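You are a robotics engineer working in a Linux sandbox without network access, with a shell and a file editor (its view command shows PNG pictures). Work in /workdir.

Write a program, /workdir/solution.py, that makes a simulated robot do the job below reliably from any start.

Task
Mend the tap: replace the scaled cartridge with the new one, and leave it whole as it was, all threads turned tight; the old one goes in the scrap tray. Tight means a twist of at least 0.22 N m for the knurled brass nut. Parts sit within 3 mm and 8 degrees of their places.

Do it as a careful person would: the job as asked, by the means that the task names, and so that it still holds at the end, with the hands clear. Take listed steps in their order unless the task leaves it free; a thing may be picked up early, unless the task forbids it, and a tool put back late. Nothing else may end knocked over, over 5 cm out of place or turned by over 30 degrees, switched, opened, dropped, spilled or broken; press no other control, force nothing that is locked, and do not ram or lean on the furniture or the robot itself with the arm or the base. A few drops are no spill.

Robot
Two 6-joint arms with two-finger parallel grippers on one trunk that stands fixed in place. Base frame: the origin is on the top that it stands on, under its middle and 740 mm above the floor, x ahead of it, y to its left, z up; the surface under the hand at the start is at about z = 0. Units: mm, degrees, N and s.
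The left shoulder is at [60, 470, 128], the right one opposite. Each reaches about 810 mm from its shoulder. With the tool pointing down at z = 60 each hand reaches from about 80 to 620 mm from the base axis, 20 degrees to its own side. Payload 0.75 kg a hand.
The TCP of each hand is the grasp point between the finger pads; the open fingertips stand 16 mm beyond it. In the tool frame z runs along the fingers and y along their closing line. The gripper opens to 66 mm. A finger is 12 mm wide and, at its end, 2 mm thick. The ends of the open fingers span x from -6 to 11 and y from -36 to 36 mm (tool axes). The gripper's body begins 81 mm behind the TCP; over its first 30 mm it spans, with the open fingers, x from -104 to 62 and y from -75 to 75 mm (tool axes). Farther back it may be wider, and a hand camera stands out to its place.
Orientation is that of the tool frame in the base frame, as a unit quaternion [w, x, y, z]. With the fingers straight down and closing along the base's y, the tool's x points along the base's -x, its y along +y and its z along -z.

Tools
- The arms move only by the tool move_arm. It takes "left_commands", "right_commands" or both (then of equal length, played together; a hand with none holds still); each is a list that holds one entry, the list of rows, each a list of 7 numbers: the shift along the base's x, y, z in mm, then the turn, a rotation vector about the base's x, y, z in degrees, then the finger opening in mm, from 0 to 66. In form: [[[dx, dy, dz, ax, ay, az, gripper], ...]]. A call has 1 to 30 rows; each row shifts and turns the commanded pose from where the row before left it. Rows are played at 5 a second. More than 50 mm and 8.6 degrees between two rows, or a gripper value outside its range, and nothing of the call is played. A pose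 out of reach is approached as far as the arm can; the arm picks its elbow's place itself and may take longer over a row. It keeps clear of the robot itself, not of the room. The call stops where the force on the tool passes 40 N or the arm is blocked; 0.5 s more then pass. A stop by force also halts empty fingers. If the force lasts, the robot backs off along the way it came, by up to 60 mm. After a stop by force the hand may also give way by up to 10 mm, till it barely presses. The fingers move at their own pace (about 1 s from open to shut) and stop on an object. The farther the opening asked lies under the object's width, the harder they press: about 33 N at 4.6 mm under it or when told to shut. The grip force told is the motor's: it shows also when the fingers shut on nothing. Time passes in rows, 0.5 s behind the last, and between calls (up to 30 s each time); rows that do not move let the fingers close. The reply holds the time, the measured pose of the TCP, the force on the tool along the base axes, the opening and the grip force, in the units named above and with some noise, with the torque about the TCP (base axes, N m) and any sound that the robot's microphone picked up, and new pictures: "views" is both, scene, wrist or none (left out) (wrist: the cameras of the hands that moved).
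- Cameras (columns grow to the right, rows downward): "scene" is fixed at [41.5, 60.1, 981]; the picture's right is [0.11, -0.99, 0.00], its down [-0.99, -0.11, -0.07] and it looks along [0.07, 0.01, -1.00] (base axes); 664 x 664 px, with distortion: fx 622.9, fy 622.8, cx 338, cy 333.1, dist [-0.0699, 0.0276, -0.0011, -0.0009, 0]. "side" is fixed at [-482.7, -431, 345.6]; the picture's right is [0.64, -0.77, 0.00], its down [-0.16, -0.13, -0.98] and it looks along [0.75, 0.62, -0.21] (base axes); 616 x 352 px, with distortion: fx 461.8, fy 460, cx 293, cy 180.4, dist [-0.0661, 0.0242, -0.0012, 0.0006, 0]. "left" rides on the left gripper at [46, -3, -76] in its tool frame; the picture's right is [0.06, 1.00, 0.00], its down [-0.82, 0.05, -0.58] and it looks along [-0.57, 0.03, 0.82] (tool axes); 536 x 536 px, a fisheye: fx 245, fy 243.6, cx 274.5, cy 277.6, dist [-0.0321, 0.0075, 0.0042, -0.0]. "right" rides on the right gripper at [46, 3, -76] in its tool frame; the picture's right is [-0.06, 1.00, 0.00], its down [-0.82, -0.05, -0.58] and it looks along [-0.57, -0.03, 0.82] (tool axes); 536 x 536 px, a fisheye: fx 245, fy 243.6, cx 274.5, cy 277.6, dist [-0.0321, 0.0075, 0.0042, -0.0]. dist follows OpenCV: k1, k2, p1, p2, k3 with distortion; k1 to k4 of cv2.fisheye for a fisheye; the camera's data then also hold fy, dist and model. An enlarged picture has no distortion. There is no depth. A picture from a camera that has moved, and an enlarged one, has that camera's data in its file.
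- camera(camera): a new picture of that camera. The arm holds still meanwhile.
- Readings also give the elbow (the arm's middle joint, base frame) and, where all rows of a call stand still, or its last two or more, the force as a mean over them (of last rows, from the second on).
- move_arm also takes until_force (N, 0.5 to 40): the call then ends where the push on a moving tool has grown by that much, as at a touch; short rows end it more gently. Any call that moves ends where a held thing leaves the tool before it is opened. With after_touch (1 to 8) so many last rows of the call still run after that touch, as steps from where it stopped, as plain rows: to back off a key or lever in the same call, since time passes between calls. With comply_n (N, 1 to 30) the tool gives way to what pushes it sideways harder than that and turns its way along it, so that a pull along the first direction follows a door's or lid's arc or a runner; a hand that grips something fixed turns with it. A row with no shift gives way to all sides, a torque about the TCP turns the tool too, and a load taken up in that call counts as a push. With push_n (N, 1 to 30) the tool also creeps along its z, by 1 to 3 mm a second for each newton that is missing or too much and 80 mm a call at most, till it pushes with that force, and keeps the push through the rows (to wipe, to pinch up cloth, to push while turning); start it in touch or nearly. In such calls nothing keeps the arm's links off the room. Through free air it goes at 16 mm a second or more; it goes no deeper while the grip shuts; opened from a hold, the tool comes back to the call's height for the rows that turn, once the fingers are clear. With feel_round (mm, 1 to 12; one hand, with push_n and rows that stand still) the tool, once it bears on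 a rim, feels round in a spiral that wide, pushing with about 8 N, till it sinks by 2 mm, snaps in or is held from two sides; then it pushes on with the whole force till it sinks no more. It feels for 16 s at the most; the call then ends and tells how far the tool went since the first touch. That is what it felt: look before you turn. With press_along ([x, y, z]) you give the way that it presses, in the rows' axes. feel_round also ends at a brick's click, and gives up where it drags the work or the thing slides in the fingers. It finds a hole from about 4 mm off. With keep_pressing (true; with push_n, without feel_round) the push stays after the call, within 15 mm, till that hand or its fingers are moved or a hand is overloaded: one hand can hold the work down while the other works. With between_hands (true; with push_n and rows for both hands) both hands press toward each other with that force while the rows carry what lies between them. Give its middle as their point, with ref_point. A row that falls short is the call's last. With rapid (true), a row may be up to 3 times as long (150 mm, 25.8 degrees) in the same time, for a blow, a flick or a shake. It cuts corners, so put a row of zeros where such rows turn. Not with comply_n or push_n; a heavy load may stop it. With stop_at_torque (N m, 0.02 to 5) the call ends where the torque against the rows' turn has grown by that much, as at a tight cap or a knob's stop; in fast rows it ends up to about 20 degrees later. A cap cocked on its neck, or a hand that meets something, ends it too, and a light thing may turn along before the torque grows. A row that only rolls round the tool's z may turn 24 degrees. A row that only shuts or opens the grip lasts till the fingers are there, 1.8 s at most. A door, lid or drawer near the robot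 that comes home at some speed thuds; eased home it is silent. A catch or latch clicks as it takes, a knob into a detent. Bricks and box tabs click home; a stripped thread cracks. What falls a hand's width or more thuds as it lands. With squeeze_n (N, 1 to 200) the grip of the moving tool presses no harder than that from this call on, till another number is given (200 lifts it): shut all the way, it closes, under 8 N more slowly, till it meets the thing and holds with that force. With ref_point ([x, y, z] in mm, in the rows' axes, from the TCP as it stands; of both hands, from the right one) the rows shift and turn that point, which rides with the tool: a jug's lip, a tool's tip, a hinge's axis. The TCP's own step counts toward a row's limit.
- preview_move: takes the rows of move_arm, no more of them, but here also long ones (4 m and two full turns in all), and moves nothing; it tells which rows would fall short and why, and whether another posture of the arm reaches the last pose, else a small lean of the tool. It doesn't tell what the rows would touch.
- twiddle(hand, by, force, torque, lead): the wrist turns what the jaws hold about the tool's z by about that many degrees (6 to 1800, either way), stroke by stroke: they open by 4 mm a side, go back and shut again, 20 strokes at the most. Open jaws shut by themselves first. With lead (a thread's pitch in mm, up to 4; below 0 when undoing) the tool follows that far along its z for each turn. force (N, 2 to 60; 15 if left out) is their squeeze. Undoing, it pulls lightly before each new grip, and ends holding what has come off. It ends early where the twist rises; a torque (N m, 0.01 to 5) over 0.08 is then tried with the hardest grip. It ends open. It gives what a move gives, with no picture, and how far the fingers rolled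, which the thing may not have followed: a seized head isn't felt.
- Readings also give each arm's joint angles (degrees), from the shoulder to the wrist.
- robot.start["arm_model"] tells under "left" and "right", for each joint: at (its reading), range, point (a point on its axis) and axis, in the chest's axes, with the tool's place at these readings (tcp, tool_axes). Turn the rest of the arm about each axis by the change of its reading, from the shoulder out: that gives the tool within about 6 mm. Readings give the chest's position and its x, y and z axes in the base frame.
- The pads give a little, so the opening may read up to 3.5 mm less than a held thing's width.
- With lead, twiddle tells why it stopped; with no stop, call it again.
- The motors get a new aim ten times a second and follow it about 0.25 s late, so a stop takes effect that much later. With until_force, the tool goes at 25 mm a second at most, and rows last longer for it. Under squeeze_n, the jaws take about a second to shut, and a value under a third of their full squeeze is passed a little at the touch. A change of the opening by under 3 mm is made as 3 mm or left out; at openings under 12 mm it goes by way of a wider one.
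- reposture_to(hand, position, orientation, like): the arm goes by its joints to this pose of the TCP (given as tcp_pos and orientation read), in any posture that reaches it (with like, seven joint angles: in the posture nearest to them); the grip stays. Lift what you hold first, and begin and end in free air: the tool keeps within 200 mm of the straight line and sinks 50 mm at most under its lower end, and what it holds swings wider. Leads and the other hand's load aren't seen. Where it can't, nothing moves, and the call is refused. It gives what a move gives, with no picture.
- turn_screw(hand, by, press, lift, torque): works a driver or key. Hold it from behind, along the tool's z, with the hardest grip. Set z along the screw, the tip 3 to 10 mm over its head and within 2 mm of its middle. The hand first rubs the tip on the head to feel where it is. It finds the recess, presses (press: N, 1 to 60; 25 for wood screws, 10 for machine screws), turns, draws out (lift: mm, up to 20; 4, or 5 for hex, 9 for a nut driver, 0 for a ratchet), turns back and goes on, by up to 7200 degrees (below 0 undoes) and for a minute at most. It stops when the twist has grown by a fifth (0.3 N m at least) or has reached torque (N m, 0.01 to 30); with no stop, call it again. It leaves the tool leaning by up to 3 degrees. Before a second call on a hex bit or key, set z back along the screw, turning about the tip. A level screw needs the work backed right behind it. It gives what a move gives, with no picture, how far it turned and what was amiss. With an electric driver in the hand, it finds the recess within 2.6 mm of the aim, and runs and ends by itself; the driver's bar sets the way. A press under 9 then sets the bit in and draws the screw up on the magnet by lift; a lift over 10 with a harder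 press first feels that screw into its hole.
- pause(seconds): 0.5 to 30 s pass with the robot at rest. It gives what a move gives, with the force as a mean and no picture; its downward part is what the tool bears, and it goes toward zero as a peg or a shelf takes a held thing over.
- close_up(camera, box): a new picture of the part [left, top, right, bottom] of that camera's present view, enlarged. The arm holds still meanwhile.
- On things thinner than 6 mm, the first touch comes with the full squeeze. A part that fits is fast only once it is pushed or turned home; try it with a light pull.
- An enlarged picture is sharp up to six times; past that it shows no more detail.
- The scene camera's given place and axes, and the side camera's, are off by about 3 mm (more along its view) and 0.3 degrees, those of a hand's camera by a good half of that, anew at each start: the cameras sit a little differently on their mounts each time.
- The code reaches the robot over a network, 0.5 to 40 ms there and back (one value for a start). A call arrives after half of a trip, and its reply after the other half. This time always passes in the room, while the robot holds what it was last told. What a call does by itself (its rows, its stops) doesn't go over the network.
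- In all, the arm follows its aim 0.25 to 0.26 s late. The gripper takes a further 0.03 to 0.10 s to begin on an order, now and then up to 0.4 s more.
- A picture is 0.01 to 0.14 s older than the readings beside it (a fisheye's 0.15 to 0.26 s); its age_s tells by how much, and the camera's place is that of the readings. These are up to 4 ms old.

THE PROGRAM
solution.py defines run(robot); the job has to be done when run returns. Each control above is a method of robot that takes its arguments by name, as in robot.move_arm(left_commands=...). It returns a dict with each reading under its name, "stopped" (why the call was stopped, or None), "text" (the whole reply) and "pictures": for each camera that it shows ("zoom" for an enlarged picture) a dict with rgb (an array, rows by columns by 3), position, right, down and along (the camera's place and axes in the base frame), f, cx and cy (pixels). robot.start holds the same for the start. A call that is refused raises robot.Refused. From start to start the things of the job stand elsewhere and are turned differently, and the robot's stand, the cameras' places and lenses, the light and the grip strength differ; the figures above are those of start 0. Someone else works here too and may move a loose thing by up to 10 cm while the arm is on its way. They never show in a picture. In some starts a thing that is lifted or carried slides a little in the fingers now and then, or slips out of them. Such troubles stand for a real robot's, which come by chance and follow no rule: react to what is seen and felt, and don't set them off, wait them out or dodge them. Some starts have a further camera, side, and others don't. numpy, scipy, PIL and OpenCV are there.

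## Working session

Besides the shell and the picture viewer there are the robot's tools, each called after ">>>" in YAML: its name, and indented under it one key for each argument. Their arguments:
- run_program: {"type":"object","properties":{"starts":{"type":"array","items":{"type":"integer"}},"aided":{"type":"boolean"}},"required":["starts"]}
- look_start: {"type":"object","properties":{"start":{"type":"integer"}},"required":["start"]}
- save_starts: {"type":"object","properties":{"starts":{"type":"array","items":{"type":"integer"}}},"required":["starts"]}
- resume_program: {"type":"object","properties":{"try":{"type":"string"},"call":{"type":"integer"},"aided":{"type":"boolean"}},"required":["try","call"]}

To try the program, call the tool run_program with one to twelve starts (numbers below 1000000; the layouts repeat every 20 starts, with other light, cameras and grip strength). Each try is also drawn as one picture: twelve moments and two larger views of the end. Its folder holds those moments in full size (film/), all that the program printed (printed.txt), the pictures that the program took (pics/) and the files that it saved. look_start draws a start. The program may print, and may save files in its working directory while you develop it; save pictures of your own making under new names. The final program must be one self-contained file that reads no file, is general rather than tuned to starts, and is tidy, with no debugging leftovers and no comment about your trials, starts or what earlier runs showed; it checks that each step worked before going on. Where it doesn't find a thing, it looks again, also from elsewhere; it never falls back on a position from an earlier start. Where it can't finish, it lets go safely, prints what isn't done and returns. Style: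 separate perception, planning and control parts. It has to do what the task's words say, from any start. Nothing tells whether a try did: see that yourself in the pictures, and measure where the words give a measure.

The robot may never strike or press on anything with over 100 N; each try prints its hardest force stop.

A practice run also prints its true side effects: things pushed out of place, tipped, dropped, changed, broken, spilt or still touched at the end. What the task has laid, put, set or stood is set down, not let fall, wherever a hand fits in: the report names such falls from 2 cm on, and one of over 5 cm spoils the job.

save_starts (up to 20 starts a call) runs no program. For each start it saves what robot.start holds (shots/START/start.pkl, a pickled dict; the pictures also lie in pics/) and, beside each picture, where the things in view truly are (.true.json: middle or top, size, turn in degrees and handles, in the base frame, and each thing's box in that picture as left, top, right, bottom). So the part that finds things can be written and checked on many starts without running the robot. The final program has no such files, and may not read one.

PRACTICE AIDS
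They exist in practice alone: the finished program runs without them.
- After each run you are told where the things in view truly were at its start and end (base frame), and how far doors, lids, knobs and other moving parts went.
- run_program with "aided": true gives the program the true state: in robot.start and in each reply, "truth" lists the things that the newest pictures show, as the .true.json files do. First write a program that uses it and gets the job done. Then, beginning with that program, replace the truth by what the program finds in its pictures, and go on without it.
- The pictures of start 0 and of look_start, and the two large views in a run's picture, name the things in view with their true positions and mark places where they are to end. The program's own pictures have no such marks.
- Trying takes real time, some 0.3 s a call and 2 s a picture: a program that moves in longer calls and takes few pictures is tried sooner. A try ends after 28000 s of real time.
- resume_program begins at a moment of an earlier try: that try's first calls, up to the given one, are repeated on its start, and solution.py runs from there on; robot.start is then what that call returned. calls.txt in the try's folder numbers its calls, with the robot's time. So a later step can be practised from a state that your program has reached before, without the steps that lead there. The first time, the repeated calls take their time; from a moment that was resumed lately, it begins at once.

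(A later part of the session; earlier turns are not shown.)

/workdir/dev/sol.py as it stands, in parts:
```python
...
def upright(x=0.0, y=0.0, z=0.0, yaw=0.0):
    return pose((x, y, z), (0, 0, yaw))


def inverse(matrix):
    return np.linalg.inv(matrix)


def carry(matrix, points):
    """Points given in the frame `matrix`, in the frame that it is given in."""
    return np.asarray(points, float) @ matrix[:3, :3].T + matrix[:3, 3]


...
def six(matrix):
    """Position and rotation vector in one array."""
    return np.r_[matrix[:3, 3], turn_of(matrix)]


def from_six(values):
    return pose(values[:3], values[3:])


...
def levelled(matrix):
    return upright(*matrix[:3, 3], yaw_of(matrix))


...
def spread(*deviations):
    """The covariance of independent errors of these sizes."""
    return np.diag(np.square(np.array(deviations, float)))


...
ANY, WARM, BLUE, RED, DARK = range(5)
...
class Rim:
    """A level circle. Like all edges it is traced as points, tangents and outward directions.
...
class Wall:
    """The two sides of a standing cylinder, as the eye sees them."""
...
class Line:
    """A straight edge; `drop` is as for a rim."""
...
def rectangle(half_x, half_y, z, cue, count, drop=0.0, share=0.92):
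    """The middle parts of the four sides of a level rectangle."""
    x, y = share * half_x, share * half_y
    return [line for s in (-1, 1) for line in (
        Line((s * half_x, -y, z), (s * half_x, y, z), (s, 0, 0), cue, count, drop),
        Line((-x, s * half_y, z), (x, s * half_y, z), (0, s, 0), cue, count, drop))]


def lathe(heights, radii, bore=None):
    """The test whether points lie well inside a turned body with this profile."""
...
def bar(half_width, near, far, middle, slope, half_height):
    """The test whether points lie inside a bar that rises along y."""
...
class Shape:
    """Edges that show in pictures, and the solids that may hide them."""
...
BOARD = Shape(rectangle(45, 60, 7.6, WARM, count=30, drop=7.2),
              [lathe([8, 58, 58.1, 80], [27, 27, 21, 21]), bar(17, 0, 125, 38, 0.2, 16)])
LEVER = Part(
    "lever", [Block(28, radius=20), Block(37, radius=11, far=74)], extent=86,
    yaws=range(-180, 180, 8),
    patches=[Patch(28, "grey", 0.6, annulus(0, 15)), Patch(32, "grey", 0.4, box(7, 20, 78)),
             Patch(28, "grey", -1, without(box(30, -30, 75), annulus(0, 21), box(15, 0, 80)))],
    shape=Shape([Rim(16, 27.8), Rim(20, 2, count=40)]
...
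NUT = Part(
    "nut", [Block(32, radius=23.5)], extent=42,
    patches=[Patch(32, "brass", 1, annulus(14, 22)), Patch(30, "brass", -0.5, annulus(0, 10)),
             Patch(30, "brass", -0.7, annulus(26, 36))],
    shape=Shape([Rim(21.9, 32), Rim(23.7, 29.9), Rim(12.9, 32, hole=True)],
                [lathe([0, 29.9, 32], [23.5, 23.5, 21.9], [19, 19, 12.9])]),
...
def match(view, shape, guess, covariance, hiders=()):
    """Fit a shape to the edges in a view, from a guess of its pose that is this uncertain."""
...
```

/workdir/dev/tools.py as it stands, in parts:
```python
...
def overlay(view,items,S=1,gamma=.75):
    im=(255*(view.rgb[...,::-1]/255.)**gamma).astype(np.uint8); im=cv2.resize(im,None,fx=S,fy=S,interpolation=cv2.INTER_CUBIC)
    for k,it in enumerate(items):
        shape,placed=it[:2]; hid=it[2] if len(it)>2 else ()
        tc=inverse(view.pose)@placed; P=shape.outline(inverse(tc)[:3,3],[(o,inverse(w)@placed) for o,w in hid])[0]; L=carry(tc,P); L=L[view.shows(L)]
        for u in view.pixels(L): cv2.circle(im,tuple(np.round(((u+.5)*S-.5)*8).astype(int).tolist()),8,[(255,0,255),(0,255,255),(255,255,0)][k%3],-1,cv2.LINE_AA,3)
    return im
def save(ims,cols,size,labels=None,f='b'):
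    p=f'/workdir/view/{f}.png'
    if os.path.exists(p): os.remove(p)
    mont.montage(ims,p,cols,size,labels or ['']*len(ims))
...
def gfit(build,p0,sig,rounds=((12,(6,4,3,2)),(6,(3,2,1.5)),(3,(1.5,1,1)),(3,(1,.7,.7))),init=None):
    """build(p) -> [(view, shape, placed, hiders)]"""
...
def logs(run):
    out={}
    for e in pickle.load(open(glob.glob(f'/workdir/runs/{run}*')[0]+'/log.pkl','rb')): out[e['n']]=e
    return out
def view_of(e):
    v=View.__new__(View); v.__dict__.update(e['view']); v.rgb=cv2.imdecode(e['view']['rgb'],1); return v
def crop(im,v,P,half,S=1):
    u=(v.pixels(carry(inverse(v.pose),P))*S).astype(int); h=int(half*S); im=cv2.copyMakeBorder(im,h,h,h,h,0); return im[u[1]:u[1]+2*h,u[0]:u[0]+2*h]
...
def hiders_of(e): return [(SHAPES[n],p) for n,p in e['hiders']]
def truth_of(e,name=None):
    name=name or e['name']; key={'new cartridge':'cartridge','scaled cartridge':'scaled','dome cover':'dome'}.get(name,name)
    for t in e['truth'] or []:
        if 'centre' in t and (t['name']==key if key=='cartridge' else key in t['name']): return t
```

View /workdir/view/b.png

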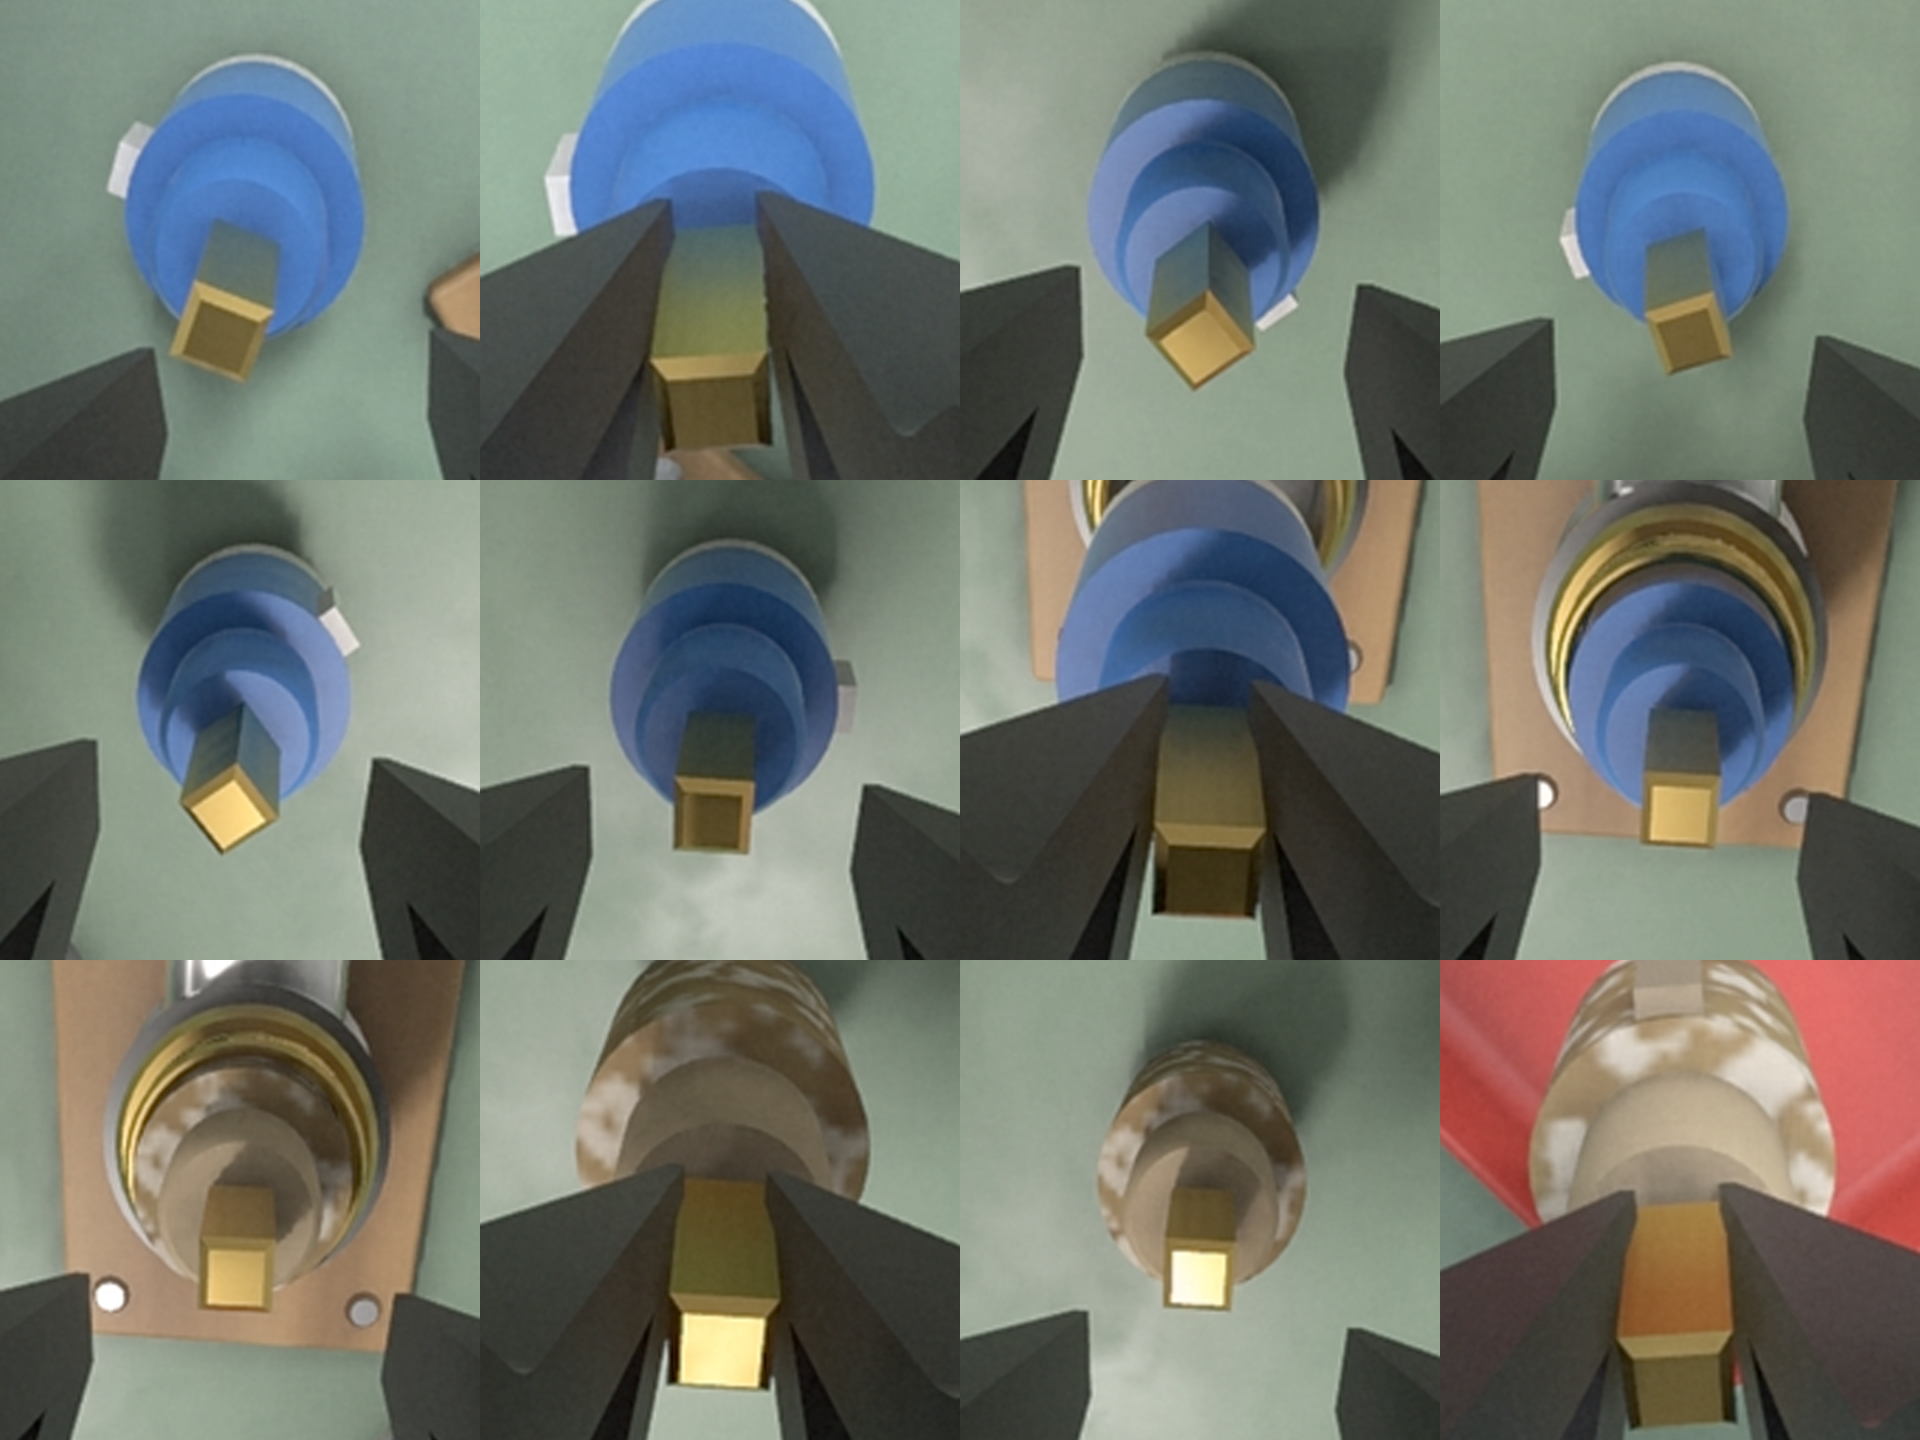

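```bash
cd /workdir/dev; cat > f4.py <<'E'
from tools import *
L=logs('029')
def shape(p,cue=BLUE,lug=True):
    r,rb,rt,zt,h,zc,ht,lw,lo,lz=p[:10]
    stem=[Line((x,y,62),(x,y,82),(x,y,0),count=8) for x in(-h,h) for y in(-h,h)]
    E=[Rim(r,42),Rim(r,0.3,count=40),Wall(r,8,38,cue),Rim(rb,42,count=40),Rim(rt,zt,count=40),*stem,*rectangle(h,h,zc,ANY,count=6,share=.7),*rectangle(ht,ht,86,ANY,count=5,share=.7),*rectangle(h,h,zt,ANY,count=5,share=.7)]
    if lug: E+=[Line((-3,-lo,lz),(3,-lo,lz),(0,-1,0),count=6)]+[Line((s*lw,-18,lz),(s*lw,-lo+.3,lz),(s,0,0),count=4) for s in(-1,1)]
    return Shape(E,[lathe([0,42,42.1,zt],[r,r,rb,rt]),lambda q:(np.abs(q-[0,0,70])<[h-.3,h-.3,14.5]).all(axis=-1)])
p0=[17.5,12,10.5,58,4.5,84.5,3.5,4,20.5,40]; sig=[.3,1,1,3,.5,1,.5,1,1,4]
ns=[53,55,57,59,61,63,65,67,69,71,72,74]; V=[]
for n in ns:
    e=L[n]; v=view_of(e); t=truth_of(e); g=e['guess'].copy()
    hand=e['by']=='see_load'
    g=levelled(e['pose']) if not hand else e['guess']
    if not hand: g=upright(g[0,3],g[1,3],t['foot_top_z'][0],t['yaw']+180-.4)
    hid=[(BOARD,upright(226.5,48.4,0,-.4))] if n==74 else []
    cov=e['cov'] if hand else spread(1.5,1.5,1,.4,.4,2)
    m=match(v,shape(p0),g,cov,hid); V.append((v,g,cov,hid,m.pose)); print(n,round(m.support,2))
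n=len(p0)
init=np.r_[p0,np.concatenate([six(inverse(x[1])@x[4]) for x in V])]
build=lambda p:[(v,shape(p),g@from_six(p[n+6*k:n+6*k+6]),hid) for k,(v,g,c,hid,_) in enumerate(V)]
p,sd=gfit(build,np.r_[p0,np.zeros(6*len(V))],np.r_[sig,np.concatenate([np.sqrt(np.diag(v[2])) for v in V])],((7,(4,3,2)),(5,(3,2,1.5)),(3,(1.5,1,1)),(3,(1,.7,.7))),init)
print(p[:n],sd[:n]); print(p[n:].reshape(-1,6))
save([crop(overlay(v,[(s,m,h)],3),v,carry(m,[0,0,50]),85,3) for v,s,m,h in build(p)],4,480)
E
python f4.py
```

```text
53 0.67
55 0.64
57 0.61
59 0.66
61 0.76
63 0.63
65 0.75
67 0.67
69 0.72
71 0.7
72 0.72
74 0.72
edge support [0.8  0.66 0.64 0.53 0.57 0.86 0.96 0.89 0.85 0.83 0.93 0.92 0.85 0.8  0.68 0.58 0.82 0.71 0.81 0.87 0.75 0.92 0.76 0.93]
view support [0.72 0.7  0.67 0.72 0.77 0.68 0.77 0.71 0.76 0.73 0.8  0.72]
[17.55 11.97 10.67 60.3   4.55 84.27  3.4   3.78 20.43 39.81] [0.04 0.04 0.04 0.11 0.02 0.09 0.03 0.06 0.1  0.34]
[[-0.3   0.04  1.78  0.17 -0.16 -0.66]
 [-0.5   0.16  1.72  0.14 -0.25 -1.26]
 [ 1.06  0.34  2.97  0.47 -0.99  1.  ]
 [-0.48 -0.02  0.66  0.14 -0.18 -0.52]
 [ 0.25  0.48  1.3  -0.23 -0.05 -0.47]
 [-0.51  0.15  0.78 -0.18 -0.03 -0.61]
 [ 0.18 -0.4   0.23 -0.04  0.11  0.02]
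 [-0.13  0.76  1.06 -0.04  0.06 -0.39]
 [ 0.59 -0.19 -0.78  0.17 -0.16  0.01]
 [ 0.08  0.96  0.67  0.07  0.12 -0.58]
 [-1.07 -0.97  1.94 -0.47  0.48  0.11]
 [-0.08  0.49  0.3  -0.05  0.09 -1.02]]
```

View /workdir/view/b.png

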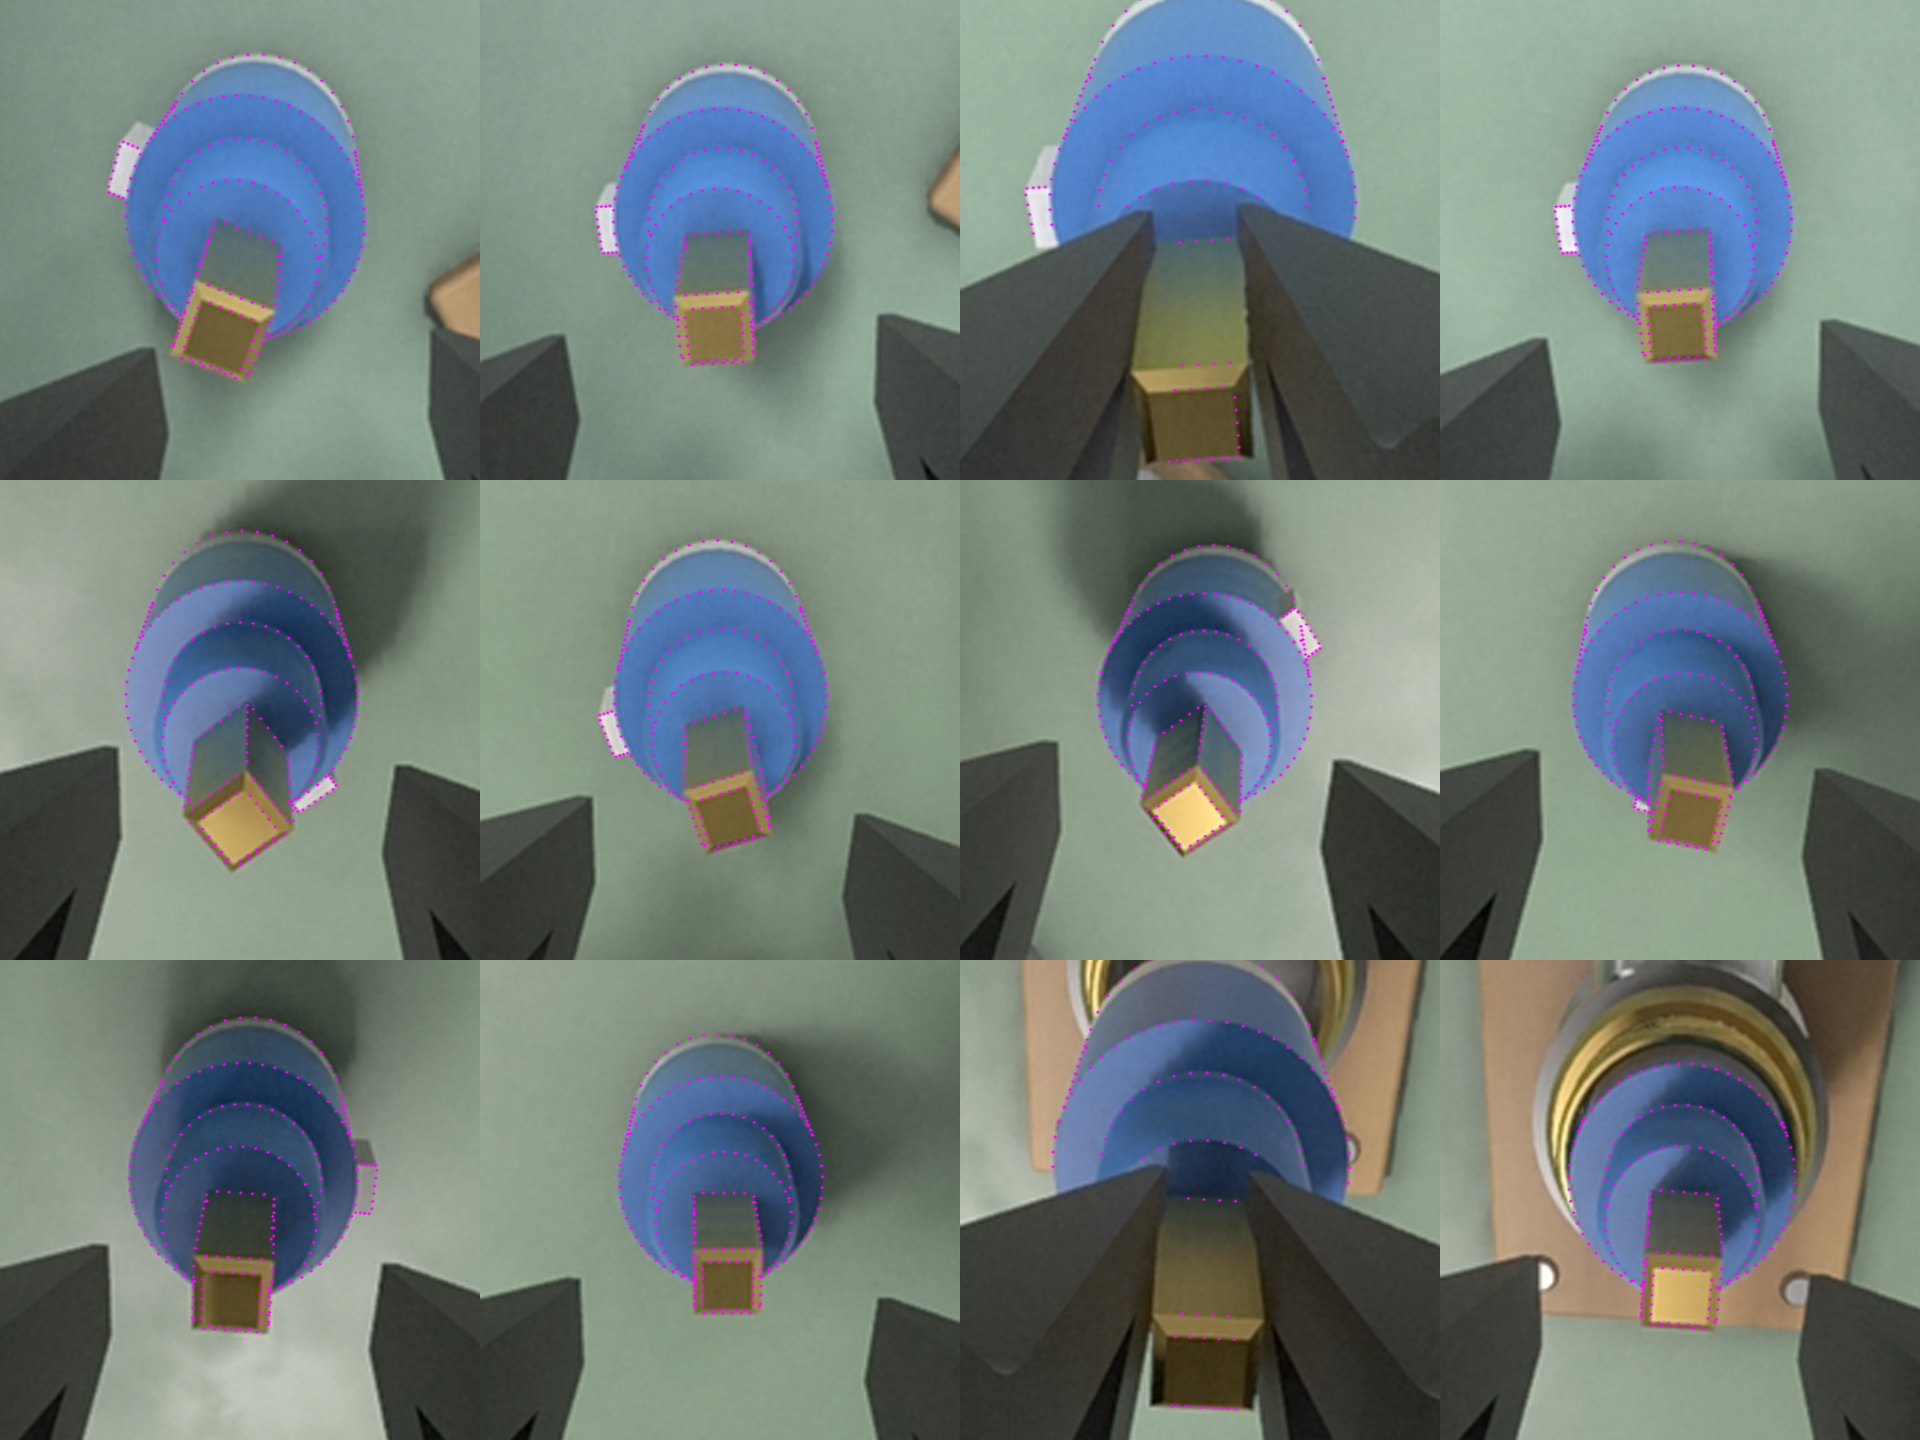

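```bash
cd /workdir/dev; cat >> tools.py <<'E'
def refit(entries,shape,p0,sig,half=110,cols=4,zsig=.5,mid=15):
    V=[]
    for e in entries:
        v=view_of(e); t=truth_of(e); g=e['pose'].copy(); hand=e['by']=='see_load'; hid=hiders_of(e)
        if not hand: g=levelled(g)
        g[2,3]=t['foot_top_z'][0]+(.3 if hand else 0)
        cov=spread(1.5,1.5,1,1.5,1.5,1.5) if hand else spread(1.5,1.5,zsig,.3,.3,1.5)
        m=match(v,shape(p0),g,cov,hid); V.append((v,g,cov,hid,m.pose))
    n=len(p0); init=np.r_[p0,np.concatenate([six(inverse(x[1])@x[4]) for x in V])]
    build=lambda p:[(v,shape(p),g@from_six(p[n+6*k:n+6*k+6]),hid) for k,(v,g,c,hid,_) in enumerate(V)]
    p,sd=gfit(build,np.r_[p0,np.zeros(6*len(V))],np.r_[sig,np.concatenate([np.sqrt(np.diag(v[2])) for v in V])],((8,(5,4,3,2)),(5,(3,2,1.5)),(3,(1.5,1,1)),(3,(1,.7,.7))),init)
    print(p[:n],sd[:n]); print(p[n:].reshape(-1,6))
    return [crop(overlay(v,[(s,m,h)],2),v,carry(m,[0,0,mid]),half,2) for v,s,m,h in build(p)]
def matches(runs,name): return [e for r in runs for e in logs(r).values() if e['kind']=='match' and e['name']==name]
E
python - <<'E'
from tools import *
ims=refit(matches(('024','026','028'),'nut'),lambda p:Shape([Rim(p[0],32),Rim(p[1],p[2]),Rim(p[3],32,hole=True),Wall(p[4],4,27),Rim(p[5],1.5,count=40)],NUT.shape.solids),[21.9,23.7,29.9,12.9,23.7,23.7],[1]*6,half=120)
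ims2=refit(matches(('024','026','028'),'lever'),lambda p:Shape([Rim(p[0],p[1]),Rim(p[2],1,count=40)]+[Line((s*p[3],24,p[5]),(s*p[4],78,p[6]),(s,0,0),count=20) for s in(-1,1)],LEVER.shape.solids),[16,27.8,20,9,9,22,31],[.5,1,1,2,2,3,3],half=260)
save(ims[:6]+ims2[:6],4,480)
E
```

```text
edge support [0.76 0.8  0.89 0.66 0.59]
view support [0.81 0.78 0.76 0.81 0.78 0.79 0.82 0.77 0.76]
[22.19 23.95 29.73 13.   23.77 23.89] [0.04 0.04 0.05 0.03 0.05 0.06]
[[-0.6  -0.26 -0.6  -0.23 -0.07 -0.  ]
 [-0.11 -0.07  1.15  0.14 -0.44  0.  ]
 [-0.64 -0.33  0.79  0.08  0.09 -0.  ]
 [-0.61 -0.29 -0.94 -0.25 -0.02 -0.  ]
 [-0.22 -0.02  1.34  0.18 -0.29 -0.  ]
 [-0.69 -0.19  0.74  0.02  0.04 -0.  ]
 [-0.61 -0.3  -0.53 -0.26 -0.11 -0.  ]
 [-0.36  0.01  1.97  0.22 -0.15 -0.  ]
 [-0.6  -0.29  0.56  0.08  0.12 -0.  ]]
edge support [0.87 0.61 0.58]
view support [0.86 0.87 0.75 0.84 0.89 0.81 0.84 0.87 0.79]
[16.08 27.58 19.93  9.71  8.98 21.96 31.  ] [0.07 0.49 0.13 0.53 1.46 3.   3.  ]
[[-0.06  0.01 -0.16 -0.05 -0.04  0.  ]
 [ 0.01 -0.16  0.69  0.11  0.05  0.  ]
 [ 0.05 -0.13  0.16 -0.02 -0.01  0.  ]
 [-0.05 -0.03  0.02 -0.03 -0.02  0.  ]
 [ 0.06  0.11  0.01  0.44 -0.1  -0.  ]
 [ 0.05 -0.04 -0.05 -0.01  0.06  0.15]
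 [ 0.   -0.02 -0.13  0.02 -0.09  0.  ]
 [ 0.01  0.03  0.18  0.32  0.03  0.  ]
 [-0.06 -0.21  0.02  0.06 -0.04 -0.  ]]
```

View /workdir/view/b.png

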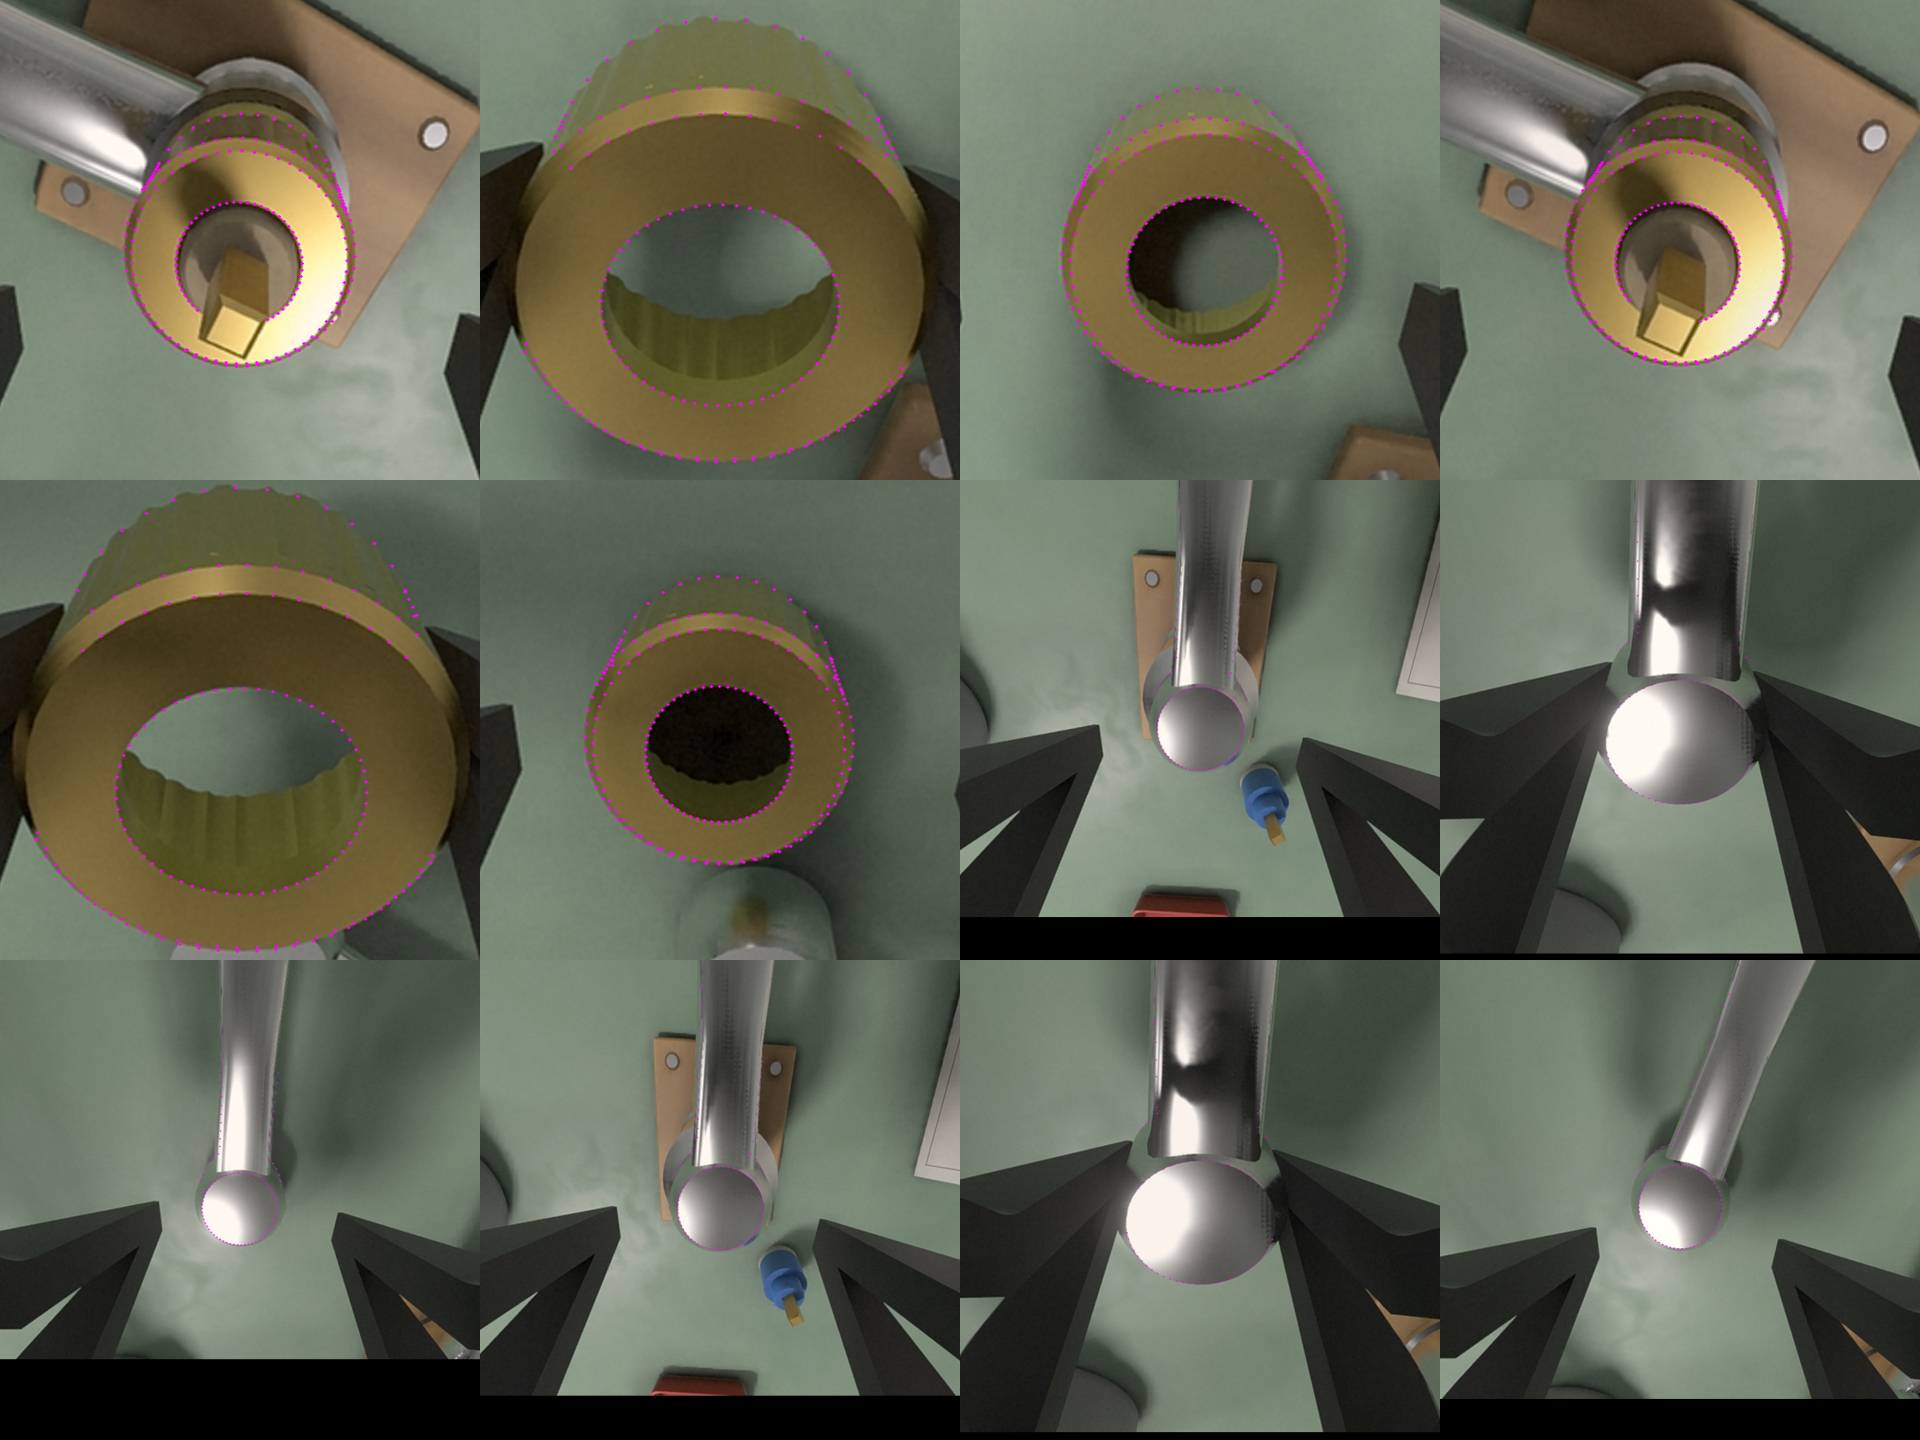

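```bash
cd /workdir/dev; python - <<'E'
from tools import *
ims2=refit(matches(('024','026','028'),'lever'),lambda p:Shape([Rim(16.05,27.7),Rim(20,1,count=40)]+[l for s in(-1,1) for l in (Line((s*p[0],22,p[3]),(s*p[1],45,p[4]),(s,0,0),count=12),Line((s*p[1],47,p[4]),(s*p[2],78,p[5]),(s,0,0),count=14))],[lathe([0, 22, 27.7], [19.5, 18, 16]), bar(8, 12, 84, 18, 0.17, 2)]),[9.5,9,9,22,26,32],[1,1,1,2,2,2],half=260)
save(ims2[:6],3,640)
E
```

```text
edge support [0.86 0.43 0.75 0.58 0.5  0.77]
view support [0.73 0.82 0.7  0.72 0.81 0.74 0.72 0.71 0.69]
[ 9.93  8.64  9.25 26.16 27.53 31.23] [0.08 0.08 0.11 0.7  0.73 1.46]
[[-0.02  0.02 -0.14 -0.13 -0.08 -0.18]
 [ 0.01 -0.29  0.56 -0.15  0.    0.64]
 [ 0.11 -0.1   0.19 -0.06 -0.03  0.92]
 [-0.03 -0.04  0.03 -0.13 -0.05 -0.04]
 [ 0.03 -0.08 -0.17  0.09 -0.06  0.21]
 [ 0.06 -0.09 -0.09 -0.16  0.06  0.52]
 [-0.03 -0.01 -0.07 -0.09 -0.02 -0.17]
 [ 0.03 -0.06  0.09  0.08 -0.04 -0.07]
 [ 0.01 -0.11  0.19  0.07 -0.08  0.81]]
```

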